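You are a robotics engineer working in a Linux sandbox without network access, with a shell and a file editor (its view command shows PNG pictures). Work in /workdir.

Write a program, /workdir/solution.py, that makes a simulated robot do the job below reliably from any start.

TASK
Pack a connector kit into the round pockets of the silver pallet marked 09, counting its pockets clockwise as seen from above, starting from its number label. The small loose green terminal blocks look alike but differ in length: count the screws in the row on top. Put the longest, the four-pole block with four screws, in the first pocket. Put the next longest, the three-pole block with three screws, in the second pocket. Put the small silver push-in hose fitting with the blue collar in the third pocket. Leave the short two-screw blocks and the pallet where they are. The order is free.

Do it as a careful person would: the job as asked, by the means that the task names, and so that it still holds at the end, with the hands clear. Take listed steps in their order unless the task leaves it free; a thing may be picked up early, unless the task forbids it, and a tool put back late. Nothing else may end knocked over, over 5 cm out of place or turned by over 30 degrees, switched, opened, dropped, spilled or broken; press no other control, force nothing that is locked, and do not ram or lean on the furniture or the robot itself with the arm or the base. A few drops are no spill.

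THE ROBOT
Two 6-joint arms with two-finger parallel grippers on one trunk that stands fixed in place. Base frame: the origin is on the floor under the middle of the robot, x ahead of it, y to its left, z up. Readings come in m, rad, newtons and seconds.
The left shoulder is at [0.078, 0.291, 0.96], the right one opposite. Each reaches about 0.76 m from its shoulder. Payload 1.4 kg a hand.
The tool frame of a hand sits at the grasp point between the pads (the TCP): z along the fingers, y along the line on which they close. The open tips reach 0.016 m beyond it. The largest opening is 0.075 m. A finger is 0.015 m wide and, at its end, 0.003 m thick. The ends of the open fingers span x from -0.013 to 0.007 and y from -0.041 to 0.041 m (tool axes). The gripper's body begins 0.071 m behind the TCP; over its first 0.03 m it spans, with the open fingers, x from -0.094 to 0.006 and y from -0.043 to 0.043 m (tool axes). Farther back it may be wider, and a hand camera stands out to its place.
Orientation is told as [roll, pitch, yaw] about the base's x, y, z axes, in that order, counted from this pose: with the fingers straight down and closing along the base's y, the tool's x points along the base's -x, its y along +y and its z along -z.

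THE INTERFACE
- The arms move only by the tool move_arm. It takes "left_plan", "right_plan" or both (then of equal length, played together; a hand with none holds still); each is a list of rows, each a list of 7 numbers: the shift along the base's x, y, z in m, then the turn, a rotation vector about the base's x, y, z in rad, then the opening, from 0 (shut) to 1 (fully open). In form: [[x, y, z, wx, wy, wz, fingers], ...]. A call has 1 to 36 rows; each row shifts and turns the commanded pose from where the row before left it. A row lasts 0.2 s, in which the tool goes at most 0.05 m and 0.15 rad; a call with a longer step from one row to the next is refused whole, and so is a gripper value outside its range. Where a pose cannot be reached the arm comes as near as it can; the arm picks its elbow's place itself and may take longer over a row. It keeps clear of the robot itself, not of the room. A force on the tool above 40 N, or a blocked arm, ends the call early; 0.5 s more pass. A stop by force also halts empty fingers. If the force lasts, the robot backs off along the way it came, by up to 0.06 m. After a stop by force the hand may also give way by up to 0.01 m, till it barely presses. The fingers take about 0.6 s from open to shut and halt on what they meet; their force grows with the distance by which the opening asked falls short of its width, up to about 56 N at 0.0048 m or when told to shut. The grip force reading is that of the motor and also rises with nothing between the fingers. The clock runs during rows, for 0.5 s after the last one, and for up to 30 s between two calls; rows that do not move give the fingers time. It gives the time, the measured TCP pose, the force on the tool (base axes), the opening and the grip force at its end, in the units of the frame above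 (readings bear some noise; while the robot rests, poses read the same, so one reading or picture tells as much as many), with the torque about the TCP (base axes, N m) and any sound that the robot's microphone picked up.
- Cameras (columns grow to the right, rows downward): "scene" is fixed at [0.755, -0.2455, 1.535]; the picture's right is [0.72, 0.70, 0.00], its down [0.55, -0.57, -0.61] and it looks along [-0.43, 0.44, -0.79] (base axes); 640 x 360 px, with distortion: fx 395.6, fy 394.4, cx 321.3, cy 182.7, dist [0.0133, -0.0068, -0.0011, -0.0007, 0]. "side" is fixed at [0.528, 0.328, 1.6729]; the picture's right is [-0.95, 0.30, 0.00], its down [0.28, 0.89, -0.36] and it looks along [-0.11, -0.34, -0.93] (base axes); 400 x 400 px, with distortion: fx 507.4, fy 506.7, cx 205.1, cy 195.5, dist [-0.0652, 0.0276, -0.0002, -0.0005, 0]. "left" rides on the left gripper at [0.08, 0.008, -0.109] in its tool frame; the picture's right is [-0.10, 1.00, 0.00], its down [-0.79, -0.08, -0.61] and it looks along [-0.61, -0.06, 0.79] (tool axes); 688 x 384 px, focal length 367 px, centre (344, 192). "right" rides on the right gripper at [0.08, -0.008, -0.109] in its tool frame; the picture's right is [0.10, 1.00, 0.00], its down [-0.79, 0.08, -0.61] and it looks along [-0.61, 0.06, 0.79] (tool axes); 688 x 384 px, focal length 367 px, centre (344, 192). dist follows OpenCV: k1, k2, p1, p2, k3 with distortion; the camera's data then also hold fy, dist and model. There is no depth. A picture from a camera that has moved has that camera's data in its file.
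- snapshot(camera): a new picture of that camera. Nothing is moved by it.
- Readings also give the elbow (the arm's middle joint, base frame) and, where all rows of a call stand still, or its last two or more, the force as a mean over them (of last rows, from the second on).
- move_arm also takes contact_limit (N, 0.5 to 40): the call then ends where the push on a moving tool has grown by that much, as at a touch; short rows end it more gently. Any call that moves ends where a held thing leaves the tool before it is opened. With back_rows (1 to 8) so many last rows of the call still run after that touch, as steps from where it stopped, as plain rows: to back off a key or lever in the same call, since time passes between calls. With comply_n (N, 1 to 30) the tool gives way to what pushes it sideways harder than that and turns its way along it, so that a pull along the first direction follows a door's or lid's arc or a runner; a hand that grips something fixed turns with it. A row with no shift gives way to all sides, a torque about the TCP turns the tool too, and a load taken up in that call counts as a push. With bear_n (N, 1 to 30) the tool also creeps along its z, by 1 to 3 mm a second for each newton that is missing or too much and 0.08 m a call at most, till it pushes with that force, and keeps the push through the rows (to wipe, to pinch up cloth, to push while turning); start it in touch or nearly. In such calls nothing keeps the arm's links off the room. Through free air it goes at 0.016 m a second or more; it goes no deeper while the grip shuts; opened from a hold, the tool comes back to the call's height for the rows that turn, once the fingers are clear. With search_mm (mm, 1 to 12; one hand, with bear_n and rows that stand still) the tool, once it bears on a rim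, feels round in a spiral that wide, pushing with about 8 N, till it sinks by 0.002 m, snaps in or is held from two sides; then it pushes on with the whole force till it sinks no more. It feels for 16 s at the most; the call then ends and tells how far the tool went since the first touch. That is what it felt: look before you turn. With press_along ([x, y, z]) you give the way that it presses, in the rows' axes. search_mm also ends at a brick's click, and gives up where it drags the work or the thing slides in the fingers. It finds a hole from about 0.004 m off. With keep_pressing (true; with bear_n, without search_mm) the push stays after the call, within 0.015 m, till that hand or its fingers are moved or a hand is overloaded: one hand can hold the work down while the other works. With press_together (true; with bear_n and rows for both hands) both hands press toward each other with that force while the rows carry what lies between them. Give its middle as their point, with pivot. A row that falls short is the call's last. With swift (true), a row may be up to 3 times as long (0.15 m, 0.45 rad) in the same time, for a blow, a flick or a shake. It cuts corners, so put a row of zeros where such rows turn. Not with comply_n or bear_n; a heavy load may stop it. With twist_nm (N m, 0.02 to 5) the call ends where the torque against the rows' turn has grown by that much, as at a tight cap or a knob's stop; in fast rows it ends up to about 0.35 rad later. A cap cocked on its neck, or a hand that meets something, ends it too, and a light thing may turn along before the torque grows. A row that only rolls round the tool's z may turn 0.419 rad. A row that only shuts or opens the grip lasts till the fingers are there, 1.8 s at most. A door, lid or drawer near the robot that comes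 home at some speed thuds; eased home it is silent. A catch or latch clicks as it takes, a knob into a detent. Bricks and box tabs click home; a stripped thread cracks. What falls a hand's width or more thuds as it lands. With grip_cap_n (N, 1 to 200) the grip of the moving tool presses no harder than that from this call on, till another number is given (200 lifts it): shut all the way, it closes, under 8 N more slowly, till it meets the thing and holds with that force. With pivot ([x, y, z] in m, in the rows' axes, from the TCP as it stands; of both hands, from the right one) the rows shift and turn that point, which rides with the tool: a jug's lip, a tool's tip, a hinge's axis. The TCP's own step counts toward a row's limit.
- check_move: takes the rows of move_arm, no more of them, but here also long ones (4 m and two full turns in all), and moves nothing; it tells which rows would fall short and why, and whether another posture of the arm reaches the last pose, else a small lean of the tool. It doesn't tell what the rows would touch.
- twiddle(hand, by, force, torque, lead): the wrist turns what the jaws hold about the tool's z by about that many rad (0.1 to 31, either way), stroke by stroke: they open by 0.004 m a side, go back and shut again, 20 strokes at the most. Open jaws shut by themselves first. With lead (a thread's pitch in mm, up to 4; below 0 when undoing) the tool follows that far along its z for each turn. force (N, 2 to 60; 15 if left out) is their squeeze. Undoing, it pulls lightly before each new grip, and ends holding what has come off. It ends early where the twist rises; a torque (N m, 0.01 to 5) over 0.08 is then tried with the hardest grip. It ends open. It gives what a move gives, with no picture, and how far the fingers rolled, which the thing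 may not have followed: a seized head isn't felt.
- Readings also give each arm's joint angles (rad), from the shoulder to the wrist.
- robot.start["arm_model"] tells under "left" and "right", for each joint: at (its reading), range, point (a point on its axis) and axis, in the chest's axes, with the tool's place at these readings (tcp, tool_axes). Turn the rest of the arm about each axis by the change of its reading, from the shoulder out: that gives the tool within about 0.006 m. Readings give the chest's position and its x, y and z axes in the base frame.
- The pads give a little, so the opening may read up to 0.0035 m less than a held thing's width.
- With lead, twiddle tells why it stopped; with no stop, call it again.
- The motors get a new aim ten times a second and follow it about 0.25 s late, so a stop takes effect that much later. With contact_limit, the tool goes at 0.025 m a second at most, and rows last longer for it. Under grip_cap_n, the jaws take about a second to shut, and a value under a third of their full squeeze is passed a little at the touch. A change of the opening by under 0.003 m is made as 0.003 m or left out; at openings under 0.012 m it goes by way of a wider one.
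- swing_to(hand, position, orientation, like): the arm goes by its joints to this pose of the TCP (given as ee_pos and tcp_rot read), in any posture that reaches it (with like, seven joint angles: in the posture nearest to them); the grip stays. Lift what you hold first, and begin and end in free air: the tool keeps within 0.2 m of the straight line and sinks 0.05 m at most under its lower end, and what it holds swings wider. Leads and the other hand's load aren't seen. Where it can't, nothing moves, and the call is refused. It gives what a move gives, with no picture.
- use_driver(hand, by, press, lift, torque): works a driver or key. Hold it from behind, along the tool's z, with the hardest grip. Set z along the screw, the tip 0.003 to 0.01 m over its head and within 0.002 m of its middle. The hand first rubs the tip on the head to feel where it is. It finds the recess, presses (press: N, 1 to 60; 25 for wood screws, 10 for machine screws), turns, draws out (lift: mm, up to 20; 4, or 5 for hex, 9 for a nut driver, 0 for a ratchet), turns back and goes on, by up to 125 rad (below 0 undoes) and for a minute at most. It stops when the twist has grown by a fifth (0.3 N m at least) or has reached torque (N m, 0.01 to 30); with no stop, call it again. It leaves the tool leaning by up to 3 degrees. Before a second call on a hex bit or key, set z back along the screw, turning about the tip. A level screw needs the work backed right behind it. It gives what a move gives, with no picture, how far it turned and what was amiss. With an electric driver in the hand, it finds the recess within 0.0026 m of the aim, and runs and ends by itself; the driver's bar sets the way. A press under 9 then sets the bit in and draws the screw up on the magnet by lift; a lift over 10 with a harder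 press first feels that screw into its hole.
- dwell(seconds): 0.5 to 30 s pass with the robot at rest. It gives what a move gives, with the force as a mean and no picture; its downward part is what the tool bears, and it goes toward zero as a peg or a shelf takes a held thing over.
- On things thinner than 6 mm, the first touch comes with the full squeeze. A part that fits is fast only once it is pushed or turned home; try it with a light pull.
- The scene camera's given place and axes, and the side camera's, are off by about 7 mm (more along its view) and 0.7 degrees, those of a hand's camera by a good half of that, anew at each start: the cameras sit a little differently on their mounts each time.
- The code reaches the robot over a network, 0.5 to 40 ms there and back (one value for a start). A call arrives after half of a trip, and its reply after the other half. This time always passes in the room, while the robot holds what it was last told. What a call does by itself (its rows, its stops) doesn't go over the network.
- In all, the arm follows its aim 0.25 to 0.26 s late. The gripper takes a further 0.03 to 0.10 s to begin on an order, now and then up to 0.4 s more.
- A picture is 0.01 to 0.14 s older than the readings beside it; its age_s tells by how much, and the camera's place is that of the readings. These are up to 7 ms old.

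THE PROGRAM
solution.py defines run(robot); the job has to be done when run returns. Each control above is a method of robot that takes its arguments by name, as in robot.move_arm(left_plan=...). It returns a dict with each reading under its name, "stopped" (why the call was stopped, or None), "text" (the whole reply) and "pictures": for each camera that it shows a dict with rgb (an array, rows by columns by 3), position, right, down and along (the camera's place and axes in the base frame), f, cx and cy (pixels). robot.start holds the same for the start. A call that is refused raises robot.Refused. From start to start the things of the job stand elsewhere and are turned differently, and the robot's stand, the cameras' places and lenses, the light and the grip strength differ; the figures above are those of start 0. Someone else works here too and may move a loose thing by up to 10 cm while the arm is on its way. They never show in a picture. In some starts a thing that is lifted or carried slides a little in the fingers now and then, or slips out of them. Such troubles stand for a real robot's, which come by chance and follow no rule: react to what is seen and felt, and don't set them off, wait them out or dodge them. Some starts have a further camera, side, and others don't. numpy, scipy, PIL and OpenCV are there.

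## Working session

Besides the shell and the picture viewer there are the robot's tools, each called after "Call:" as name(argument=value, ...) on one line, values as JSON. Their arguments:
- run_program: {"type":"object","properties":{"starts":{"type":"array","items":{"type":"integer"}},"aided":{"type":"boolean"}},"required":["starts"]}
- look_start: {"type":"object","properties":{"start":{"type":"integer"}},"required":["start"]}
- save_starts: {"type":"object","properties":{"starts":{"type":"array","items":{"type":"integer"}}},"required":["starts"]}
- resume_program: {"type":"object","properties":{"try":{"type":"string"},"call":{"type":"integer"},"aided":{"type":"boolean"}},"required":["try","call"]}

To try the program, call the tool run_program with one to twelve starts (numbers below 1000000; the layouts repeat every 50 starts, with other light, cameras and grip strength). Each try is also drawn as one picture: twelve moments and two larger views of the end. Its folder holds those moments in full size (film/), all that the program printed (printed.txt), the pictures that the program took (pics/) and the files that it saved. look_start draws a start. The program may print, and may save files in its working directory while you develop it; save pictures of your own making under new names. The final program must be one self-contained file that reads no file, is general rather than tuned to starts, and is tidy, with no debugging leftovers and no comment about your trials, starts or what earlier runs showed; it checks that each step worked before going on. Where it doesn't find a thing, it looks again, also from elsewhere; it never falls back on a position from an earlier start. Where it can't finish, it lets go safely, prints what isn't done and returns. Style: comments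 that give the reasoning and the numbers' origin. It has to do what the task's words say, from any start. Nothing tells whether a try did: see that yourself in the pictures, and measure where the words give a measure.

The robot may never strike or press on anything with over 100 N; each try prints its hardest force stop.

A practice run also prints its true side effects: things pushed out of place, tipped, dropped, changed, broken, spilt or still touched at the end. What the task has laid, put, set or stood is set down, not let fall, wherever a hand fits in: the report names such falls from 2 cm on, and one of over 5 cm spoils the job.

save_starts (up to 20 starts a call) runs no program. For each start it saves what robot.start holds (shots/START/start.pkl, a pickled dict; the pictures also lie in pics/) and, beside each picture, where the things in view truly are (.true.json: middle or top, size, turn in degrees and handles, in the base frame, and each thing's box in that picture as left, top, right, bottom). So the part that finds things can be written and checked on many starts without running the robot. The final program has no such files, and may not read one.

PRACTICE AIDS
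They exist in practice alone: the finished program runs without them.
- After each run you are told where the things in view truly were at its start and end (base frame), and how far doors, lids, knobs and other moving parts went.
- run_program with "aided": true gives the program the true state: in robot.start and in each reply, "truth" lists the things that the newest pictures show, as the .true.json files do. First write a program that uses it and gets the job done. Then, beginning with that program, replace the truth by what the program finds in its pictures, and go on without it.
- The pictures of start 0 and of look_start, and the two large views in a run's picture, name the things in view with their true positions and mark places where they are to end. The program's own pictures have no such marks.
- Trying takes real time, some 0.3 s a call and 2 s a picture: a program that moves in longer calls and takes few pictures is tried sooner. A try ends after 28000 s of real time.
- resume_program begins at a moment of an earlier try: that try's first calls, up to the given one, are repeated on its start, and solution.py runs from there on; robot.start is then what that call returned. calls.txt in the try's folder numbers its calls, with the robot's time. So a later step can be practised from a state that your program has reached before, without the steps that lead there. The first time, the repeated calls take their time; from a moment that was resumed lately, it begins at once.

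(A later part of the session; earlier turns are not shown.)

```bash
cd /workdir && cat src/d_vision.py
```

```text
# --------------------------------------------------------------- fitting edges
# Fingers and pocket rims are both darker inside than outside. An outline is a
# model that gives pixels on such an edge and the unit normals toward the bright side.

def with_normals(pixels, ahead, bias):
    along = ahead - pixels
    along /= np.linalg.norm(along, axis=1, keepdims=True) + 1e-12
    normals = along[:, ::-1] * [-1, 1]
    return pixels + bias * normals, normals


def finger_outline(camera, pose, bias):
    along = np.vstack([np.gradient(FINGER_EDGE[:FINGER_TIP], axis=0), [0, -0.003, 0],
                       np.gradient(FINGER_EDGE[FINGER_TIP + 1:], axis=0)])
    points = both_fingers(FINGER_EDGE, camera.view.gap).reshape(-1, 3)
    ahead = points + 0.01 * np.vstack([along, -along * [1, -1, 1]])
    return with_normals(camera.project(points, True), camera.project(ahead, True), 0.3 * bias)


RIMS = np.vstack([circle(POCKET_RADIUS, 36) + np.r_[pocket, 0] for pocket in POCKETS])
RIMS_AHEAD = RIMS + 0.01 * np.tile(np.cross(UP, circle(POCKET_RADIUS, 36)), (4, 1))


def rim_outline(camera, pose, bias):
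    # The brightness step lies 0.7 px inside the rim on average.
    return with_normals(camera.project(place_points(RIMS, pose, PALLET_TOP)),
                        camera.project(place_points(RIMS_AHEAD, pose, PALLET_TOP)), bias - 0.7)


def edge_directions(gray, blur):
    """The brightness gradient, scaled so that faint and strong edges count nearly alike."""
    smooth = cv2.GaussianBlur(gray, (0, 0), blur)
    gradient = np.array([cv2.Sobel(smooth, -1, 1, 0), cv2.Sobel(smooth, -1, 0, 1)]) / 8
    return gradient / (np.hypot(*gradient) + 0.02)


def rough_matches(fit, outline, clear):
    """Draws outlines from the prior, slides each over the picture and gives the best three."""
    shifts = np.random.default_rng(0).normal(size=(80, len(fit.shift))) * 1.1
    shifts[0] = 0
    drawn = [fit.evaluate(outline, shift) for shift in shifts]
    usable = sample(clear, drawn[0][0]) > 0.5
    if usable.sum() < 12:
        return []
    offsets = np.array([(pixels - drawn[0][0])[usable].mean(0) for pixels, _ in drawn])
    span = int(np.clip(3 * offsets.std(0).max(), 6, 70))
    # One map for each of 16 normals: a sharp edge that faces that way scores, any other costs a little.
    x, y = edge_directions(fit.view.gray, 1.0) * clear
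    strength, facing = x**2 + y**2, np.arctan2(y, x)
    maps = [np.pad(cv2.GaussianBlur(strength * (np.maximum(np.cos(facing - angle), 0) ** 6 - 0.1), (0, 0), 1.5), span)
            for angle in np.arange(16, dtype=np.float32) * np.float32(np.pi / 8)]
    height, width = clear.shape
    step = 1 + usable.sum() // 80
    matches = []
    for (pixels, normals), offset in zip(drawn, offsets):
        pixels = pixels - offset
        ways = (np.arctan2(normals[:, 1], normals[:, 0]) * 8 / np.pi).round().astype(int) % 16
        score = np.zeros((2 * span + 1,) * 2, np.float32)
        for (x, y), way in zip(pixels[::step].round().astype(int), ways[::step]):
            if 0 <= x < width and 0 <= y < height:
                score += maps[way][y:y + 2 * span + 1, x:x + 2 * span + 1]
        row, column = np.unravel_index(score.argmax(), score.shape)
        matches.append((score.max(), pixels + [column - span, row - span]))
    return [(pixels, usable) for _, pixels in sorted(matches, key=lambda match: -match[0])[:3]]


def fit_outline(fit, outline, clear):
    """Gives the best fit, how many points lie on an edge and how many are in view."""
    gray = cv2.GaussianBlur(fit.view.gray, (0, 0), 0.7)
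    best = None, 0, 0
    for goal, usable in rough_matches(fit, outline, clear):
        trial = copy.copy(fit)
        trial.solve(lambda *state: (outline(*state)[0] - goal)[usable].ravel() / 6, 3)
        for radius in (6, 4, 3, 2, 2):
            pixels, normals = trial.evaluate(outline)
            steps = np.arange(-radius - 0.5, radius + 0.51, 0.25)
            lines = pixels[:, None] + steps[:, None] * normals[:, None]
            profile = sample(gray, lines)
            rise = profile[:, 4:] - profile[:, :-4]  # over one pixel
            # While the search is wide, a strong edge must not outvote a near one.
            merit = np.minimum(rise, 0.1) + 0.1 * rise - 0.004 * abs(steps[2:-2]) if radius > 3 else rise
            found = pixels + steps[2:-2][merit.argmax(1), None] * normals
            in_view = sample(clear, lines).min(1) > 0.99
            weight = np.clip(rise.max(1) / 0.04, 0, 1) * in_view

            def off_edge(*state):
                return np.sum((outline(*state)[0] - found) * normals, axis=1)

            trial.solve(lambda *state: off_edge(*state) * weight / (radius / 2), 2)
        hits = np.sum(weight * (abs(trial.evaluate(off_edge)) < 0.8))
        if hits > best[1]:
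            best = trial, hits, in_view.sum()
    return best


def sight_fingers(belief, view):
    """Learns from the fingers' outline how the camera sits on the hand."""
    clear = np.zeros(view.gray.shape, np.float32)
    clear[:GRIPPER_ROW + 15] = 1
    fit, hits, in_view = fit_outline(Fit(belief, view, "part"), finger_outline, clear)
    good = hits > 0.7 * max(in_view, 30) and fit.surprise < 7
    if good:
        belief.accept(fit)
    return good


# ------------------------------------------------------------------ the pallet

def silver_field(camera):
    """The clear field less all that is coloured or near black, whose edges would outvote the faint rims."""
    gray = camera.view.gray
    bright = cv2.GaussianBlur(gray, (0, 0), 3) > np.percentile(gray, 85) - 0.8
    return camera.clear_field() * bright * (cv2.dilate(np.maximum(*camera.view.colour.values()), None) < 0.5)


def sight_pallet(belief, view, field=silver_field):
    """Updates the belief from the rims; gives how many of their points showed, 0 if they aren't as expected."""
    fit, hits, in_view = fit_outline(Fit(belief, view, "pallet"), rim_outline, field(belief.camera(view)))
    if hits < 0.55 * max(in_view, 30) or fit.surprise > 7:
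        return 0
    belief.accept(fit)
    return hits


def top_view(camera, image, z, cell):
    """The work area at height z as seen from straight above; rows are y, columns x."""
    x, y = np.meshgrid(*(np.arange(low, high, cell) for low, high in WORK_AREA.T))
    pixels = camera.project(np.dstack([x, y, np.full_like(x, z)])).astype(np.float32)
    return cv2.remap(image, pixels[..., 0], pixels[..., 1], cv2.INTER_LINEAR)


def guess_pallet(camera):
    """The pose, up to a half turn, at which four rings best match the pockets."""
    cell = 0.0015
    silver = cv2.erode(top_view(camera, silver_field(camera), PALLET_TOP, cell), np.ones((3, 3), np.uint8))
    x, y = edge_directions(top_view(camera, camera.view.gray, PALLET_TOP, cell), 0.7) * silver
    # With all angles doubled, edges along a ring add up and a straight edge cancels out.
    edges = (x + 1j * y) ** 2
    x, y = np.meshgrid(*[np.arange(-18, 19)] * 2)
    ring = np.exp(-((np.hypot(x, y) - POCKET_RADIUS / cell + 1) / 2) ** 2 + 2j * np.arctan2(y, x))
    rings = sum(cv2.filter2D(np.float32(part(edges)), -1, part(ring)) for part in (np.real, np.imag))
    # An arm that isn't calibrated yet stretches the pattern by up to a tenth.
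    rings = cv2.GaussianBlur(cv2.dilate(np.maximum(rings, 0) ** 2, np.ones((7, 7), np.uint8)), (0, 0), 1.5)
    # A ring may well lie where the view doesn't reach, so that counts for more than bare bench.
    rings = np.maximum(rings, 0.1 * rings.max() * (top_view(camera, camera.clear_field(), PALLET_TOP, cell) < 0.5))
    best = -np.inf, None
    for yaw in np.radians(np.arange(0, 180, 3)):
        steps = (POCKETS @ rot_z(yaw)[:2, :2].T / cell).round().astype(int)
        score = sum(np.roll(rings, -step[::-1], (0, 1)) for step in steps)
        row, column = np.unravel_index(score.argmax(), score.shape)
        if score.max() > best[0]:
            best = score.max(), np.r_[WORK_AREA[0] + cell * np.array([column, row]), yaw]
    return best[1]


def label_evidence(camera, pose):
    """Above 0 if the dark print lies on the +x side of pose, below 0 if on the other."""
    x, y = np.meshgrid(*(np.arange(low, high, 0.0005) for low, high in LABEL.T))
    patch = np.c_[x.ravel(), y.ravel(), np.zeros(x.size)]
    clear, contrast = camera.clear_field(), []
    for half_turn in (0, np.pi):
        pixels = camera.project(place_points(patch, pose + [0, 0, half_turn], PALLET_TOP))
        if sample(clear, pixels).min() < 0.5:
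            return 0.0
        contrast.append(np.diff(np.percentile(sample(camera.view.gray, pixels), [10, 90]))[0])
    return contrast[0] - contrast[1]


def floor_at(pallet, xy):
    local = seen_from(pallet, xy)
    if np.linalg.norm(local - POCKETS, axis=1).min() < POCKET_RADIUS - 0.005:
        return POCKET_FLOOR
    return PALLET_TOP if (abs(local) < TOP_PLATE).all() else BENCH_Z


def behind_pallet(camera, pallet, pixel):
    """Whether the pallet hides the bench at this pixel."""
    return (abs(seen_from(pallet, camera.hit(pixel, PALLET_TOP))) < TOP_PLATE - 0.003).all()


# ------------------------------------------------------------------- the parts
# The coloured bodies are convex, so an outline is told by how far it extends in
# each of 24 directions. A direction whose farthest point is hidden is left out.

DIRECTIONS = circle(1.0, 24)[:, :2]
OUTLINE_LOSS = {"green": 0.7, "blue": -0.2}  # px; dark and glinting edges lose their green in the blur


@dataclass
class Blob:
    colour: str
    centre: np.ndarray
    directions: np.ndarray
    extents: np.ndarray
    alone: bool  # unlike the things on boards and in trays, it has little colour round it


def find_blobs(camera):
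    """The green and the blue patches of a view."""
    view, clear = camera.view, camera.clear_field()
    coloured = np.maximum(*view.colour.values()) > 0.35
    blobs = []
    for colour, strength in view.colour.items():
        # A glinting row of screws cuts a block's patch in two, by up to 6 px.
        mask = cv2.morphologyEx((strength > 0.35).astype(np.uint8), cv2.MORPH_CLOSE, np.ones((7, 7), np.uint8))
        _, labels, stats, centres = cv2.connectedComponentsWithStats(mask)
        for label, (x, y, width, height, area) in enumerate(stats):
            if label == 0 or area < 12 or max(width, height) > 130:
                continue
            corner = np.maximum([x - 8, y - 8], 0)
            window = np.s_[corner[1]:y + height + 8, corner[0]:x + width + 8]
            own = (labels[window] == label).astype(np.uint8)
            near, around = (cv2.dilate(own, np.ones((size, size), np.uint8)) > 0 for size in (5, 15))
            if strength[window][own > 0].max() < 0.8:  # plastic peaks above 1, a black edge's tinge at 0.7
                continue
            fine = cv2.resize(strength[window] * near, None, fx=4, fy=4, interpolation=cv2.INTER_LINEAR)
            points = (np.argwhere(fine > 0.4)[:, ::-1] + 0.5) / 4 - 0.5 + corner
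            spread = points @ DIRECTIONS.T
            # Along a straight side, the whole side has to be in view.
            hidden = sample(clear, points) < 0.5
            seen = ~(hidden[:, None] & (spread > spread.max(0) - 0.5)).any(0)
            if seen.sum() >= 12:
                alone = coloured[window][around & ~near].mean() < 0.25
                extents = spread.max(0) + OUTLINE_LOSS[colour]
                blobs.append(Blob(colour, centres[label], DIRECTIONS[seen], extents[seen], alone))
    return blobs


def extent_error(blob, pixels):
    """By how many px the outline of these pixels passes the blob's, direction by direction."""
    return (pixels @ blob.directions.T).max(-2) - blob.extents


def screw_contrast(camera, part):
    """How much paler the top is on each screw than on the plastic beside it; the weakest counts."""
    poles = part.shape.poles
    y = (np.arange(2 * poles - 1) - poles + 1) * POLE_PITCH / 2
    row = np.c_[np.full_like(y, -SCREW_ROW), y, np.full_like(y, BLOCK_HEIGHT)]
    best = -1.0
    for nudge in itertools.product((-0.0007, 0, 0.0007), (-0.0007, 0, 0.0007), [0]):
        green = sample(camera.view.colour["green"], camera.project(place_points(row + nudge, part.pose, part.floor)))
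        screws, between = green[::2], green[1::2]
        best = max(best, (between - np.maximum(screws[:-1], screws[1:])).min())
    return best


def barrel_contrast(camera, part):
    """How much the fitting's metal body differs from what lies to both sides of it."""
    axis = np.array([1.0, 0, 0]) if part.shape.fallen else UP
    middle = UP * part.shape.size[2] / 2
    spine = place_points(middle + np.linspace(-0.008, 0.003, 8)[:, None] * axis, part.pose, part.floor)
    across = np.cross(spine[-1] - spine[0], spine[0] - camera.place)
    across *= FITTING_RADIUS / np.linalg.norm(across)
    steps = np.linspace(0.6, 1.4, 7)[:, None, None]
    sides = [sample(camera.view.gray, camera.project(spine + side * steps * across)) for side in (1, -1)]
    return min(abs(gray[2:] - gray[:-2]).max(0).mean() for gray in sides)


def match_shape(camera, blob, shape, floor):
    """For each of 72 yaws, the part that would show as this blob, and the misfit in px."""
    yaws = np.radians(np.arange(0, 360, 5))
    bodies = np.array([shape.painted @ rot_z(yaw).T for yaw in yaws]) + UP * floor
    middles = (bodies.max(1) + bodies.min(1)) / 2
    height = middles[0, 2]
    places = camera.hit(blob.centre, height) - middles
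    design = np.c_[blob.directions, np.ones(len(blob.directions))]
    # Shift and edge bias are solved for; the extra row holds the bias near 0.
    solver = np.linalg.pinv(np.vstack([design, [0, 0, 2.0]]))[:, :-1]
    for _ in range(2):
        error = extent_error(blob, camera.project(bodies + places[:, None]))
        solved = error @ solver.T
        pixels = camera.project(middles + places) - solved[:, :2]
        places = np.array([camera.hit(pixel, height) for pixel in pixels]) - middles
    misfit = np.sqrt(np.mean((error - solved @ design.T) ** 2, axis=1) + 0.15 * solved[:, 2] ** 2)
    distance = np.linalg.norm(places[0] + middles[0] - camera.place)
    whole = len(blob.directions) == len(DIRECTIONS)
    return [Part(shape, np.r_[place[:2], yaw], floor, distance, whole) for place, yaw in zip(places, yaws)], misfit


def identify(camera, blob, pallet):
    """The part that best explains a blob, or None.

    Blocks are told apart by their outline and by the screws on top, and a fitting
    that stands from one that lies by where its metal body shows.
    """
    matches = []
    for floor in (BENCH_Z, POCKET_FLOOR, PALLET_TOP):
        spot = camera.hit(blob.centre, floor + 0.01)[:2]
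        if (spot < WORK_AREA[0]).any() or (spot > WORK_AREA[1]).any():
            continue
        if floor > BENCH_Z and (abs(seen_from(pallet, spot)) > TOP_PLATE + 0.02).any():
            continue
        if floor == BENCH_Z and behind_pallet(camera, pallet, blob.centre):
            continue
        for shape in (shape for shape in SHAPES if shape.colour == blob.colour):
            parts, misfits = match_shape(camera, blob, shape, floor)
            one_mm = 0.001 * camera.view.focal / parts[0].distance
            limit = min(misfits.min() + 0.6, max(1.2, one_mm))
            for part, misfit in zip(parts, misfits):
                if misfit > limit or floor_at(pallet, part.pose) != floor:
                    continue
                cost = misfit + 0.25 * shape.fallen
                if shape.poles:
                    cost -= 3 * np.clip(screw_contrast(camera, part), 0, 0.2)
                if shape.name == "fitting":
                    cost -= 3 * min(barrel_contrast(camera, part), 0.3)
                matches.append((cost, part))
    if not matches:
        return None
    least, best = min(matches, key=lambda match: match[0])
    best.lead = min((cost - least for cost, part in matches if part.shape.name != best.shape.name), default=np.inf)
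    return best


def offset_in_pocket(camera, shape, pallet, pocket):
    """How far from a pocket's middle the nearest patch of that shape's colour lies; infinite if none shows."""
    cell = 0.001
    steps = cell * np.arange(-30, 31)
    points = pocket + np.dstack(np.meshgrid(steps, steps, shape.painted[:, 2].mean()))
    shows = sample(camera.view.colour[shape.colour], camera.project(points)) > 0.5
    if shape.colour == "green":
        # Green boards lie behind the pallet, so green counts only against the pallet's own top.
        rays = points - camera.place
        backdrop = camera.place + rays * (PALLET_TOP - camera.place[2]) / rays[..., 2:]
        shows &= (abs(seen_from(pallet, backdrop)) < TOP_PLATE - 0.002).all(2)
    # Closing fills the screws and the collar's bore; opening drops the rim, whose shadow may look blue.
    patches = np.uint8(shows)
    for operation in (cv2.MORPH_CLOSE, cv2.MORPH_OPEN):
        patches = cv2.morphologyEx(patches, operation, np.ones((5, 5), np.uint8))
    centres = cv2.connectedComponentsWithStats(patches)[3][1:]
    return min(np.linalg.norm(steps[0] + cell * centres, axis=1), default=np.inf)


def shows_in_place(camera, part):
    """Whether the part's colour fills its place, which also holds where its outline runs into a neighbour's."""
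    core = (part.shape.painted + part.shape.painted.mean(0)) / 2
    pixels = camera.project(place_points(core, part.pose, part.floor))
    return np.mean(sample(camera.view.colour[part.shape.colour], pixels) > 0.35) > 0.7


def sight_part(belief, view, part):
    """Updates the belief from the part's outline, if it is where the belief expects it."""
    camera = belief.camera(view)
    expected = camera.project(place_points(part.shape.painted, belief["part"], part.floor)).mean(0)
    blobs = [blob for blob in find_blobs(camera) if blob.colour == part.shape.colour]
    if not blobs:
        return False
    blob = min(blobs, key=lambda blob: np.linalg.norm(blob.centre - expected))

    def misfit(camera, pose, bias):
        pixels = camera.project(place_points(part.shape.painted, pose, part.floor))
        return (extent_error(blob, pixels) + bias) / 1.5  # neighbouring directions err alike

    fit = Fit(belief, view, "part")
    error = fit.solve(misfit, 6)
    good = fit.surprise < 6 and np.median(abs(error)) < 1.0
    if good:
        belief.accept(fit)
        part.pose = belief["part"]
    return good
```

```bash
cd /workdir && cat src/e_arm.py src/f_world.py src/g_plan.py
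```

```text
# --------------------------------------------------------------- moving an arm
# A pose is (x, y, z, yaw, pitch, bank) of the true hand; see tool_axes().

# Friction leaves each joint about this far behind its command, which is up to
# 12 mm at the fingers. On long ways the command leads by as much.
JOINT_LAG = np.array([0.007, 0.013, 0.011, 0.009, 0.007, 0.005])
ROW_TIME, MAX_ROWS, MAX_SHIFT, MAX_TURN = 0.2, 36, 0.045, 0.135  # a tenth inside the interface's limits
FAST, CARRYING, SLOW = 0.16, 0.10, 0.03  # top speeds in m/s
SPARE_REACH = 0.012  # keeps the elbow 0.5 rad from straight; nearer than 0.35 the hand may sag by 30 mm
GRIP_FORCE = 25  # N; ample for parts of a few grams, and the pads barely give


class Setback(Exception):
    """A step didn't work; the job goes on from a fresh look."""


def pose_of(point, axes):
    yaw, bank = np.arctan2(-axes[0, 1], axes[1, 1]), np.arcsin(axes[2, 1])
    return np.r_[point, yaw, np.arctan2(-axes[2, 0], -axes[2, 2]), bank]


def shifted(pose, step):
    return pose + np.r_[step, 0, 0, 0]


def raised(pose, height):
    return shifted(pose, height * UP)


def way_length(steps):
    """A radian of turn counts as 0.25 m of way."""
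    return np.linalg.norm(steps * np.repeat([1, 0.25], 3), axis=-1)


def eased(length, speed):
    """How much of a way lies behind after each row; the speed peaks at 1.5 times its mean."""
    time = np.linspace(0, 1, int(1.5 * length / (speed * ROW_TIME)) + 3)[1:]
    return (3 - 2 * time) * time**2


class Arm:
    def __init__(self, robot, belief, hand):
        self.robot, self.belief, self.hand = robot, belief, hand
        self.reply = robot.start
        self.aim = self.reading
        self.play = 0.0  # where the base joint stands within its backlash
        self.opening = 1.0
        self.sighted = False  # whether the camera's mount has been measured
        self.reset_aim()

    @property
    def reading(self):
        axes = Rotation.from_euler("xyz", self.reply[f"{self.hand}_tcp_rot"]).as_matrix() @ DOWN
        return inverse(self.hand, np.array(self.reply[f"{self.hand}_ee_pos"]), axes)

    @property
    def gap(self):
        return self.reply[f"{self.hand}_finger_gap"]

    @property
    def q(self):
        return self.reading - [self.play, 0, 0, 0, 0, 0]

    @property
    def offsets(self):
        return self.belief[self.hand][:6]

    @property
    def pose(self):
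        return pose_of(*forward(self.hand, self.q + self.offsets))

    def joints_for(self, pose):
        q = inverse(self.hand, pose[:3], tool_axes(*pose[3:]), JOINT_LOW[2] + self.offsets[2])
        return np.clip(q - self.offsets, JOINT_LOW, JOINT_HIGH)

    def drawn_in(self, pose, spare):
        """Pose itself if the hand gets there and by spare beyond it, else one that lies so much nearer."""
        outward = rot_z(heading(self.hand, pose)) @ [spare, 0, 0]
        q = self.joints_for(shifted(pose, outward))
        return shifted(pose_of(*forward(self.hand, q + self.offsets)), -outward)

    def reaches(self, pose, spare):
        return way_length(wrap(self.drawn_in(pose, spare) - pose)) < 1e-4

    def note(self, reply):
        before, self.reply = self.reading, reply
        travel = self.reading - before
        self.play = np.clip(self.play + travel[0], -BASE_PLAY, BASE_PLAY)
        self.belief.drift(self.hand, travel)

    def reset_aim(self):
        """Rows shift a command that can't be read; this sets it to where the arm stands."""
        self.aim = self.reading
        place, orientation, joints = (np.array(self.reply[f"{self.hand}_{name}"]).tolist()
                                      for name in ("ee_pos", "tcp_rot", "joint angles"))
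        with contextlib.suppress(self.robot.Refused):
            self.note(self.robot.swing_to(hand=self.hand, position=place, orientation=orientation, like=joints))

    def send(self, aims, **options):
        """Commands these joint angles, one row after the other."""
        frames = [forward(self.hand, q) for q in (self.aim, *aims)]
        rows = []
        for (point, axes), (next_point, next_axes) in zip(frames, frames[1:]):
            step = np.r_[next_point - point, rotvec(next_axes @ axes.T)]
            pieces = 1 + int(max(np.linalg.norm(step[:3]) / MAX_SHIFT, np.linalg.norm(step[3:]) / MAX_TURN))
            rows += [[*(step / pieces).tolist(), self.opening]] * pieces
        for first in range(0, len(rows), MAX_ROWS):
            try:
                self.note(self.robot.move_arm(**{f"{self.hand}_plan": rows[first:first + MAX_ROWS]}, **options))
                trouble = self.reply["stopped"] or ("out of reach" in self.reply["text"] and "out of reach")
            except self.robot.Refused as refusal:
                trouble = f"refused ({refusal})"
            if trouble:
                self.reset_aim()
                raise Setback(f"the {self.hand} arm was stopped: {trouble}")
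        self.aim = aims[-1]

    def follow(self, poses, speed):
        """Goes along straight pieces through these poses; it ends some 3 mm off, at worst 10."""
        poses = np.array([self.pose, *poses])
        # The elbow would race as the arm straightens, so its turn is paced like one of the hand.
        bends = abs(np.diff([self.joints_for(pose)[2] for pose in poses]))
        marks = np.r_[0, np.cumsum(np.maximum(way_length(np.diff(poses, axis=0)), 0.25 * bends))]
        way = eased(marks[-1], speed) * marks[-1]
        aims, last, lead = [], self.q, self.aim - self.q
        for pose in np.array([np.interp(way, marks, column) for column in poses.T]).T:
            goal = self.joints_for(pose)
            # The lead swings over within some 3 mrad after a joint turns round.
            lead = np.clip(lead + 10 * (goal - last), -JOINT_LAG, JOINT_LAG)
            aims.append(goal + lead)
            last = goal
        self.send(aims + aims[-1:])

    def shift(self, step):
        """Shifts the command and keeps its turn. Friction may swallow such a step, but never adds to it."""
        point, axes = forward(self.hand, self.aim)
        aims = [inverse(self.hand, point + share * step, axes, JOINT_LOW[2])
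                for share in eased(np.linalg.norm(step), SLOW)]
        self.send(aims + aims[-1:])

    def approach(self, pose):
        self.shift(pose[:3] - self.pose[:3])

    def lower_to(self, pose, beyond=0.0):
        """Sinks in small steps to pose, and by beyond under it, unless the hand comes to rest on something."""
        idle = 0.0  # command that gave no motion, and so only presses, with 0.3 N per mm
        for _ in range(7):
            before = self.pose[2]
            step = min(before - pose[2] + beyond, 0.004)
            # Friction alone may swallow 10 mm, so a hand that halts too high is urged on for longer.
            if step < 0.0015 or idle > (0.003 if before < pose[2] + 0.003 else 0.010):
                break
            self.approach(np.r_[pose[:2], before - step, pose[3:]])
            sunk = before - self.pose[2]
            idle = max(step - sunk, 0.0) + idle * (sunk < step / 2)
        # With 3 mm less lead, friction holds the hand still while the fingers move.
        self.shift(UP * (idle + 0.003))

    def set_gap(self, gap):
        """Moves only the fingers; the rows give them time, as they may begin 0.5 s late."""
        opening = min(gap / FULL_GAP, 1.0)
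        if opening != self.opening:
            self.opening = opening
            self.send([self.aim] * 3, grip_cap_n=GRIP_FORCE)

    def snapshot(self):
        picture = self.robot.snapshot(camera=self.hand)["pictures"][self.hand]
        return View(self.hand, picture, self.play, self.gap)


# --------------------------------------------------- what is known of the bench

MAP_CELL = 0.005
FARTHEST_SIGHT = 0.46  # beyond it a pole is under 4 px long, and specks on the boards pass for parts
FARTHEST_PART = 0.77  # from an arm's root; no fingertip gets down to the bench beyond it
CAMERA_RADIUS = 0.013  # of the hand camera's housing


def hand_points(gap):
    """Points that span the fingers and the gripper's body, in the tool frame, as specified."""
    # Corners of a finger's cross section at five heights, in mm, with y counted from the pad.
    edges = 1e-3 * np.array([[6.5, 1.5, 15.8], [-5, 1.5, 15.8], [6.5, 6, 0], [-18, 6, 0],
                             [6.5, 8, -10], [-12, 8, -10], [-27, 6, -10], [6.5, 12, -20], [-15, 12, -20],
                             [-36, 6, -20], [6.5, 20, -40], [-25, 20, -40], [-55, 6, -40]])
    body = [[x, y, -0.071] for x in np.linspace(-0.094, 0.006, 5) for y in np.linspace(-0.043, 0.043, 5)]
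    return np.vstack([*both_fingers(edges, gap), body])


class World:
    def __init__(self, belief):
        self.belief = belief
        self.parts = []  # the loose ones
        self.packed = {}  # name: shape, of those seen in their own pockets
        self.decoys = []  # parts seen from afar that a close look didn't bear out
        self.bare = np.zeros([len(np.arange(*limits, MAP_CELL)) for limits in WORK_AREA.T[::-1]], bool)

    @property
    def pallet(self):
        return self.belief["pallet"]

    def pocket(self, name):
        return place_points(np.r_[POCKETS[KIT[name]], 0], self.pallet, POCKET_FLOOR)

    def named(self, name):
        """The loose parts that were taken for that one, those seen best first."""
        return sorted((part for part in self.parts if part.shape.name == name), key=lambda part: part.doubt)

    def count_as_packed(self, shape):
        self.packed[shape.name] = shape
        pocket = self.pocket(shape.name)
        self.parts = [part for part in self.parts if np.linalg.norm(part.place - pocket) > POCKET_RADIUS]

    def pocket_offset(self, view, shape):
        """What offset_in_pocket() gives for a part's own pocket; None if the view doesn't show all of that."""
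        camera, pocket = self.belief.camera(view), self.pocket(shape.name)
        room = pocket + np.vstack([circle(POCKET_RADIUS, 12), circle(0.012, 12) + UP * shape.size[2]])
        if sample(camera.clear_field(), camera.project(room)).min() < 0.5:
            return None
        return offset_in_pocket(camera, shape, self.pallet, pocket)

    def loose_parts(self, camera):
        """The parts that a view shows, less the packed ones and what can't be a loose one."""
        packed = [self.pocket(name) + UP * shape.painted[:, 2].mean() for name, shape in self.packed.items()]
        parts = []
        for blob in find_blobs(camera):
            if blob.alone and all(np.linalg.norm(camera.hit(blob.centre, spot[2]) - spot) > 0.025 for spot in packed):
                parts.append(identify(camera, blob, self.pallet))
        return [part for part in parts if part and self.is_credible(part)]

    def is_credible(self, part):
        if part.distance > FARTHEST_SIGHT or reach(nearer_hand(part.pose), part.pose) > FARTHEST_PART:
            return False
        return part.is_sure or not any(decoy.shape.name == part.shape.name and
                                       np.linalg.norm(decoy.place - part.place) < 0.02 for decoy in self.decoys)

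    def forget(self, part):
        self.parts = [other for other in self.parts if other is not part]

    def take_in(self, view):
        """Brings the list of parts up to date for all that this view shows; gives those it shows best."""
        camera = self.belief.camera(view)
        clear, seen = camera.clear_field(), self.loose_parts(camera)
        for old in self.parts:
            new = min(seen, default=None, key=lambda part: np.linalg.norm(part.middle - old.middle))
            if new and np.linalg.norm(new.middle - old.middle) < 0.01 + 0.03 * max(old.distance, new.distance):
                if new.is_sure or not old.whole or new.doubt < old.doubt:
                    self.forget(old)
                else:
                    seen.remove(new)
            else:
                in_view = sample(clear, camera.project(old.middle + box([-0.012] * 3, [0.012] * 3))).min() > 0.5
                hidden = old.floor == BENCH_Z and behind_pallet(camera, self.pallet, camera.project(old.place))
                near = np.linalg.norm(old.middle - camera.place) < min(old.distance + 0.15, FARTHEST_SIGHT - 0.05)
                if in_view and near and not hidden and not (old.is_sure and shows_in_place(camera, old)):
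                    self.forget(old)
        self.parts += seen
        self.map_bench(camera, [part for part in seen if part.shape.name in KIT and part.floor == BENCH_Z])
        return seen

    def map_bench(self, camera, parts):
        """Bare bench is what can be reached from round these parts without crossing an edge."""
        smooth = np.hypot(*edge_directions(camera.view.gray, 1.5)) < 0.45
        smooth = cv2.erode(np.uint8(smooth * camera.clear_field()), None)
        labels = cv2.connectedComponents(smooth, connectivity=4)[1]
        for part in parts:
            pixels = camera.project(place_points(circle(0.03, 24), part.pose, BENCH_Z))
            around = map_coordinates(labels, pixels.T[::-1], order=0)
            if np.count_nonzero(around) >= 8:
                region = labels == np.bincount(around[around > 0]).argmax()
                self.bare |= top_view(camera, np.float32(region), BENCH_Z, MAP_CELL) > 0.5

    def free_spots(self, part):
        """Places for setting that part down: 45 mm inside the bare bench, and clear of all else."""
        room = cv2.distanceTransform(np.uint8(self.bare), cv2.DIST_L2, 5) * MAP_CELL
        spots = WORK_AREA[0] + 3 * MAP_CELL * np.argwhere(room[::3, ::3] >= 0.045)[:, ::-1]
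        return spots[self.ground(spots, 0.055, part) == BENCH_Z]

    def ground(self, points, margin, without=None):
        """The height of what lies under each point, with all things widened by margin."""
        local = seen_from(self.pallet, points)
        height = np.full(len(points), BENCH_Z)
        height[((local > PALLET_BASE[0] - margin) & (local < PALLET_BASE[1] + margin)).all(1)] = BASE_TOP
        height[(abs(local) < TOP_PLATE + margin).all(1)] = PALLET_TOP
        height[np.linalg.norm(local[:, None] - POCKETS, axis=2).min(1) < POCKET_RADIUS - margin] = POCKET_FLOOR
        things = [(part.place, part.shape) for part in self.parts if part is not without]
        for place, shape in things + [(self.pocket(name), shape) for name, shape in self.packed.items()]:
            near = np.linalg.norm(points[:, :2] - place[:2], axis=1) < shape.radius + margin
            height[near] = np.maximum(height[near], place[2] + shape.size[2])
        return height

    def clearance(self, hand, pose, gap, margin, without=None, load=None):
        """How high the hand, its camera and what it holds are above the things under them."""
        axes = tool_axes(*pose[3:])
        camera = axes @ (MOUNT[hand][0] + self.belief[hand][6:9])
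        points = [hand_points(gap) @ axes.T, camera + circle(CAMERA_RADIUS, 6) - UP * CAMERA_RADIUS]
        if load is not None:
            points.append(load @ rot_z(pose[3]).T)
        points = pose[:3] + np.vstack(points)
        return (points[:, 2] - self.ground(points, margin, without)).min()

    def route(self, arm, goal, height, load=None):
        """The straight way to goal, drawn in where it's far, raised where it's under height over something."""
        start = arm.pose
        poses = np.linspace(start, goal, int(way_length(goal - start) / 0.008) + 2)
        poses = np.array([start, *(arm.drawn_in(pose, SPARE_REACH) for pose in poses[1:-1]), goal])
        needed = np.array([pose[2] + height - self.clearance(arm.hand, pose, arm.gap, 0.015, load=load)
                           for pose in poses])
        # Ramps of 45 degrees lead up to each high stretch and down from it.
        apart = np.linalg.norm(poses[:, None, :2] - poses[None, :, :2], axis=2)
        poses[:, 2] = np.maximum(poses[:, 2], (needed - apart).max(1))
        return [*poses, goal]


# ------------------------------------------------------------ planning a move
# The hand keeps its pitch from picking to setting down, so the part stays level.
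# Far places need a steep lean, which brings the camera down near the bench; a
# part that one arm can't take all the way is passed on over a free spot.

PAD_MIDDLE = np.array([0.0005, 0.0, 0.0095])  # tool frame: middle of the pads' stretch beside a part
TIP = np.array([0.0065, 0.0, 0.0158])  # tool frame: the fingers' lowest corner
TIP_HEIGHT = 0.005  # over the floor at a grip, so that the fingers stay above a pocket's 4 mm rim
LET_GO = 0.008  # how much wider than a part the fingers open to let it go
HOVER = 0.028  # over a grip: the tips clear the 20 mm fitting
EASY_PITCH = np.radians(20)  # here the wedge-shaped fingers point straight down
SLIDE_GAP = 0.02  # of the fingers in a slide: the lower one then hangs below the gripper's body
SLIDE_PRESS = 0.005  # how far below a part's top a slide aims; the soft arm makes a few newtons of it
MOVE_COST = 3.0  # of one pick and put; as much as leaning 26 degrees off the easy pitch


@dataclass(frozen=True)
class Grip:
    """How a part sits in a hand."""
    hand: str
    pitch: float
    twist: float  # the hand's yaw less the part's
    width: float  # of the part between the fingers as it lies
    least_width: float  # once it has turned into line
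    ahead: float  # of the TCP, the part's middle
    height: float  # of the TCP over the part's underside

    def pose(self, place, yaw):
        """The hand's pose that has the middle of the part's underside at place."""
        return np.r_[place + rot_z(yaw) @ [-self.ahead, 0, self.height], yaw, self.pitch, 0]

    def pose_at(self, part):
        return self.pose(part.place, wrap(part.pose[2] + self.twist))

    def load(self, part):
        """The underside of the held part, from the TCP."""
        return circle(part.shape.radius, 6) + [self.ahead, 0, -self.height]


@dataclass
class Move:
    cost: float
    grip: Grip
    gap: float  # of the fingers on the way down to the part
    place: np.ndarray  # where the part is set down: on the bench or in its pocket
    yaw: float  # of the hand there

    @property
    def hand(self):
        return self.grip.hand


@dataclass
class Slide:
    """A fingertip laid on a part draws it along the bench.

    No level grip gets beyond 0.71 m, where the camera under the hand would meet the
    bench. Turned on its side, the hand can lie flatter and reaches 0.05 m farther.
    """
    hand: str
    bank: float
    beyond: float  # the part's middle, the tip
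    step: np.ndarray

    def pose_at(self, part):
        toward, side = heading(self.hand, part.pose), np.sign(self.bank)
        angles = toward - side * np.pi / 2, 0.0, self.bank
        tip = tool_axes(*angles) @ [0.0, -side * (SLIDE_GAP / 2 + 0.002), 0.014]
        return np.r_[part.place + rot_z(toward) @ [self.beyond, 0, part.shape.size[2]] - tip, angles]


@contextlib.contextmanager
def supposed(part, pose):
    """For planning: as if the part lay there on the bench."""
    before = part.pose, part.floor
    part.pose, part.floor = pose, BENCH_Z
    yield
    part.pose, part.floor = before


def grips(hand, part):
    """All ways to grip a part, with their costs."""
    toward = heading(hand, part.pose)
    depth, width, tall = part.shape.size
    if part.is_round:
        ways = [(toward + swing - part.pose[2], width, width, 0.0) for swing in np.radians(np.arange(-70, 71, 10))]
    else:
        # A part that is taken askew turns into line, or is held by two edges. Across the pins is the last resort.
        sides = [(width, depth, width), (depth, width, depth - PINS * bool(part.shape.poles))] * 2
        ways = [(quarter * np.pi / 2 + skew, across * np.cos(skew) + along * abs(np.sin(skew)), least,
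                 4.0 * (quarter % 2) + (skew / np.radians(12)) ** 2)
                for quarter, (across, along, least) in enumerate(sides) for skew in np.radians(np.arange(-20, 21, 5))]
    # The tips have to get under the axis of a fitting that lies. Half way up a part, they hold
    # it less well, but the hand clears the pallet more easily.
    heights = [(TIP_HEIGHT, 0.0), (tall / 2 + 0.001, 2.0)]
    if part.shape.name == "fitting" and part.shape.fallen:
        heights = [(tall / 4, 0.0)]
    for (twist, span, least, way_cost), (tips, height_cost) in itertools.product(ways, heights):
        swing = abs(wrap(part.pose[2] + twist - toward))
        if swing < np.radians(75):
            cost = MOVE_COST + way_cost + height_cost + 0.2 * swing**2
            for pitch in np.radians(np.arange(8, 58, 2)):
                axes = tool_axes(0, pitch)
                grip = Grip(hand, pitch, twist, span, least, (axes @ PAD_MIDDLE)[0], tips - (axes @ TIP)[2])
                yield cost + ((pitch - EASY_PITCH) / np.radians(15)) ** 2, grip


@dataclass
class Planner:
    world: World
    arms: dict
    failed: list  # (hand, pose) of the grips that didn't work
    spare: float  # of the arm's reach
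    room: float  # between the part and each finger, on the way down
    margin: float  # round all other things

    def fits(self, hand, pose, part, gap):
        """Whether the arm reaches pose from above and touches nothing there."""
        arm = self.arms[hand]
        return (arm.reaches(pose, self.spare) and arm.reaches(raised(pose, HOVER), self.spare)
                and self.world.clearance(hand, pose, gap, self.margin, without=part) > 0)

    def failures_like(self, grip, part):
        return sum(hand == grip.hand and way_length(pose - grip.pose_at(part)) < 0.025 for hand, pose in self.failed)

    def set_down_yaw(self, grip, part, place):
        """A yaw at which the hand can set the part down at place, or None."""
        # On the bench, the part is left turned so that it suits both arms.
        wish = np.mean([heading(hand, place) for hand in (HANDS if place[2] == BENCH_Z else [grip.hand])])
        yaws = wish + np.radians(sorted(range(-40, 41, 10), key=abs))
        gap = grip.width + LET_GO
        return next((yaw for yaw in yaws if self.fits(grip.hand, grip.pose(place, yaw), part, gap)), None)

    def single(self, hand, part, place):
        """The easiest move of that hand, or None."""
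        options = [(cost + 2 * self.failures_like(grip, part), grip) for cost, grip in grips(hand, part)]
        hopeless = set()
        for cost, grip in sorted(options, key=lambda option: option[0]):
            gap = grip.width + 2 * self.room
            if (grip.pitch, grip.height) not in hopeless and self.fits(hand, grip.pose_at(part), part, gap):
                yaw = self.set_down_yaw(grip, part, place)
                if yaw is not None:
                    return Move(cost, grip, gap, place, yaw)
                hopeless.add((grip.pitch, grip.height))
        return None

    def relay(self, hand, part, pocket):
        """The move to a free spot from which the other hand can finish, with the cost of both."""
        other, = set(HANDS) - {hand}

        def effort(spot):  # within 0.5 m of an arm's root, the reach costs nothing
            strain = sum(max(reach(hand, spot) - 0.5, 0) ** 2 for hand in HANDS)
            return 100 * strain + np.linalg.norm(spot - part.pose[:2])

        for spot in sorted(self.world.free_spots(part), key=effort)[:40:4]:
            first = self.single(hand, part, np.r_[spot, BENCH_Z])
            if first:
                with supposed(part, np.r_[spot, first.yaw - first.grip.twist]):
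                    second = self.single(other, part, pocket)
                if second:
                    return replace(first, cost=first.cost + second.cost)
        return None

    def best(self, part, hands):
        pocket = self.world.pocket(part.shape.name)
        moves = [move for hand in hands if (move := self.single(hand, part, pocket))]
        if all(move.cost > 2 * MOVE_COST for move in moves):
            moves += [move for hand in hands if (move := self.relay(hand, part, pocket))]
        return min(moves, default=None, key=lambda move: move.cost)

    def slide(self, part):
        """A slide toward the nearer arm, to where the part can be gripped; or None."""
        hand = nearer_hand(part.pose)
        shares = np.linspace(0, 1, 9)[:, None]
        for length, swing in itertools.product((0.07, 0.05, 0.03), (0.0, 0.4, -0.4)):
            step = rot_z(heading(hand, part.pose) + swing) @ [-length, 0, 0]
            if self.world.ground(part.place + shares[1:] * step, part.shape.radius, part).max() > BENCH_Z:
                continue
            with supposed(part, part.pose + step):
                if not self.best(part, HANDS):
                    continue
            for beyond, bank, side in itertools.product((0.005, 0.0), np.radians(np.arange(50, 71, 2)), (1, -1)):
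                slide = Slide(hand, side * bank, beyond, step)
                pressed = raised(slide.pose_at(part), -SLIDE_PRESS)
                if all(self.fits(hand, shifted(pressed, way), part, SLIDE_GAP) for way in shares * step):
                    return slide
        return None
```

```bash
cd /workdir && cmp lib.py solution.py && grep -n "truth\|open(\|pickle\|imwrite\|print(" solution.py; md5sum solution.py; cp solution.py final_v1.py
```

```text
1684:                print(f"Setback: {setback}.")
1702:        print("The kit is packed.")
1704:        print(f"Not done, as {reason}. Not packed: {', '.join(job.missing()) or 'nothing, but not checked'}.")
d2f0725e6ea72b94000a4842964bbab0  solution.py
```

Call:
run_program(starts=[134,135,136,137,138,139])

```text
start 134: the program ran to its end; ended at 206 s after 118 calls; force stops 0; side effects: none; picture: runs/029_start134/film.png
truly, at the start (base frame, m): four-pole terminal block middle [0.586, -0.06, 0.787], turned -90.0 degrees; front right pocket of pallet nine top [0.582, 0.168, 0.811], turned -13.0 degrees; three-pole terminal block middle [0.496, -0.04, 0.787], turned -90.0 degrees; front left pocket of pallet nine top [0.514, 0.184, 0.811], turned -13.0 degrees; push-in fitting middle [0.5, -0.095, 0.79], turned 96.0 degrees; rear left pocket of pallet nine top [0.542, 0.3, 0.811], turned -13.0 degrees; conveyor pallet middle [0.562, 0.226, 0.797], turned -13.0 degrees; capacitor middle [0.692, 0.152, 0.796], turned -87.0 degrees
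truly, at the end (base frame, m): four-pole terminal block middle [0.581, 0.168, 0.818], turned -104.0 degrees; front right pocket of pallet nine top [0.582, 0.168, 0.811], turned -13.0 degrees; three-pole terminal block middle [0.515, 0.185, 0.818], turned -106.0 degrees; front left pocket of pallet nine top [0.514, 0.184, 0.811], turned -13.0 degrees; push-in fitting middle [0.543, 0.299, 0.821], turned 151.0 degrees; rear left pocket of pallet nine top [0.542, 0.3, 0.811], turned -13.0 degrees; conveyor pallet middle [0.562, 0.226, 0.797], turned -13.0 degrees; coil spring middle [0.694, -0.43, 0.792], turned -70.0 degrees
The kit is packed.

start 135: the program ran to its end; ended at 250 s after 132 calls; force stops 0; side effects: none; picture: runs/029_start135/film.png
truly, at the start (base frame, m): four-pole terminal block middle [0.686, -0.06, 0.787], turned -90.0 degrees; front right pocket of pallet nine top [0.494, 0.15, 0.811], turned -175.0 degrees; three-pole terminal block middle [0.596, -0.04, 0.787], turned -90.0 degrees; front left pocket of pallet nine top [0.563, 0.156, 0.811], turned -175.0 degrees; push-in fitting middle [0.627, 0.007, 0.79], turned -85.0 degrees; rear left pocket of pallet nine top [0.574, 0.038, 0.811], turned -175.0 degrees; conveyor pallet middle [0.531, 0.101, 0.797], turned -175.0 degrees; two-pole terminal block middle [0.676, -0.13, 0.787], turned -90.0 degrees
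truly, at the end (base frame, m): four-pole terminal block middle [0.492, 0.151, 0.818], turned -43.0 degrees; front right pocket of pallet nine top [0.494, 0.15, 0.811], turned -175.0 degrees; three-pole terminal block middle [0.559, 0.159, 0.818], turned -105.0 degrees; front left pocket of pallet nine top [0.563, 0.156, 0.811], turned -175.0 degrees; push-in fitting middle [0.574, 0.04, 0.821], turned -84.0 degrees; rear left pocket of pallet nine top [0.574, 0.038, 0.811], turned -175.0 degrees; conveyor pallet middle [0.531, 0.101, 0.797], turned -175.0 degrees
Setback: the three-pole block is not where it was.
The kit is packed.

start 136: the program ran to its end; ended at 301 s after 171 calls; force stops 0; side effects: none; picture: runs/029_start136/film.png
truly, at the start (base frame, m): four-pole terminal block middle [0.636, -0.06, 0.787], turned -90.0 degrees; front right pocket of pallet nine top [0.535, 0.19, 0.811], turned -173.0 degrees; three-pole terminal block middle [0.546, -0.04, 0.787], turned -90.0 degrees; front left pocket of pallet nine top [0.605, 0.198, 0.811], turned -173.0 degrees; push-in fitting middle [0.438, -0.174, 0.79], turned 29.0 degrees; rear left pocket of pallet nine top [0.619, 0.08, 0.811], turned -173.0 degrees; conveyor pallet middle [0.574, 0.142, 0.797], turned -173.0 degrees
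truly, at the end (base frame, m): four-pole terminal block middle [0.533, 0.191, 0.818], turned -122.0 degrees; front right pocket of pallet nine top [0.535, 0.19, 0.811], turned -173.0 degrees; three-pole terminal block middle [0.605, 0.199, 0.818], turned -99.0 degrees; front left pocket of pallet nine top [0.605, 0.198, 0.811], turned -173.0 degrees; push-in fitting middle [0.615, 0.083, 0.821], turned 70.0 degrees; rear left pocket of pallet nine top [0.619, 0.08, 0.811], turned -173.0 degrees; conveyor pallet middle [0.574, 0.142, 0.797], turned -173.0 degrees
Setback: the four-pole block is not where it was.
The kit is packed.

start 137: the program ran to its end; ended at 284 s after 156 calls; force stops 0; side effects: none; picture: runs/029_start137/film.png
truly, at the start (base frame, m): four-pole terminal block middle [0.636, -0.01, 0.787], turned -90.0 degrees; front right pocket of pallet nine top [0.55, 0.148, 0.811], turned -51.0 degrees; three-pole terminal block middle [0.546, 0.01, 0.787], turned -90.0 degrees; front left pocket of pallet nine top [0.506, 0.203, 0.811], turned -51.0 degrees; push-in fitting middle [0.536, -0.207, 0.79], turned -61.0 degrees; rear left pocket of pallet nine top [0.598, 0.278, 0.811], turned -51.0 degrees; conveyor pallet middle [0.57, 0.207, 0.797], turned -51.0 degrees
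truly, at the end (base frame, m): four-pole terminal block middle [0.546, 0.151, 0.818], turned -107.0 degrees; front right pocket of pallet nine top [0.55, 0.148, 0.811], turned -51.0 degrees; three-pole terminal block middle [0.504, 0.204, 0.818], turned -103.0 degrees; front left pocket of pallet nine top [0.506, 0.203, 0.811], turned -51.0 degrees; push-in fitting middle [0.597, 0.279, 0.821], turned -35.0 degrees; rear left pocket of pallet nine top [0.598, 0.278, 0.811], turned -51.0 degrees; conveyor pallet middle [0.57, 0.207, 0.797], turned -51.0 degrees
Setback: the four-pole block is not where it was.
The kit is packed.

start 138: the program ran to its end; ended at 247 s after 142 calls; force stops 0; side effects: none; picture: runs/029_start138/film.png
truly, at the start (base frame, m): four-pole terminal block middle [0.636, -0.06, 0.787], turned -90.0 degrees; front right pocket of pallet nine top [0.626, 0.207, 0.811], turned 33.0 degrees; three-pole terminal block middle [0.546, -0.04, 0.787], turned -90.0 degrees; front left pocket of pallet nine top [0.567, 0.169, 0.811], turned 33.0 degrees; push-in fitting middle [0.462, -0.093, 0.79], turned 56.0 degrees; rear left pocket of pallet nine top [0.502, 0.269, 0.811], turned 33.0 degrees; conveyor pallet middle [0.57, 0.233, 0.797], turned 33.0 degrees
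truly, at the end (base frame, m): four-pole terminal block middle [0.625, 0.209, 0.818], turned -100.0 degrees; front right pocket of pallet nine top [0.626, 0.207, 0.811], turned 33.0 degrees; three-pole terminal block middle [0.567, 0.171, 0.818], turned -105.0 degrees; front left pocket of pallet nine top [0.567, 0.169, 0.811], turned 33.0 degrees; push-in fitting middle [0.502, 0.27, 0.821], turned 89.0 degrees; rear left pocket of pallet nine top [0.502, 0.269, 0.811], turned 33.0 degrees; conveyor pallet middle [0.57, 0.233, 0.797], turned 33.0 degrees
The kit is packed.

start 139: the program ran to its end; ended at 216 s after 120 calls; force stops 0; side effects: none; picture: runs/029_start139/film.png
truly, at the start (base frame, m): four-pole terminal block middle [0.636, -0.01, 0.787], turned -90.0 degrees; front right pocket of pallet nine top [0.513, 0.236, 0.811], turned 150.0 degrees; three-pole terminal block middle [0.546, 0.01, 0.787], turned -90.0 degrees; front left pocket of pallet nine top [0.574, 0.201, 0.811], turned 150.0 degrees; push-in fitting middle [0.592, 0.013, 0.79], turned 154.0 degrees; rear left pocket of pallet nine top [0.515, 0.098, 0.811], turned 150.0 degrees; conveyor pallet middle [0.516, 0.174, 0.797], turned 150.0 degrees
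truly, at the end (base frame, m): four-pole terminal block middle [0.51, 0.236, 0.818], turned -98.0 degrees; front right pocket of pallet nine top [0.513, 0.236, 0.811], turned 150.0 degrees; three-pole terminal block middle [0.574, 0.201, 0.818], turned -101.0 degrees; front left pocket of pallet nine top [0.574, 0.201, 0.811], turned 150.0 degrees; push-in fitting middle [0.517, 0.099, 0.821], turned 166.0 degrees; rear left pocket of pallet nine top [0.515, 0.098, 0.811], turned 150.0 degrees; conveyor pallet middle [0.516, 0.174, 0.797], turned 150.0 degrees
The kit is packed.
```

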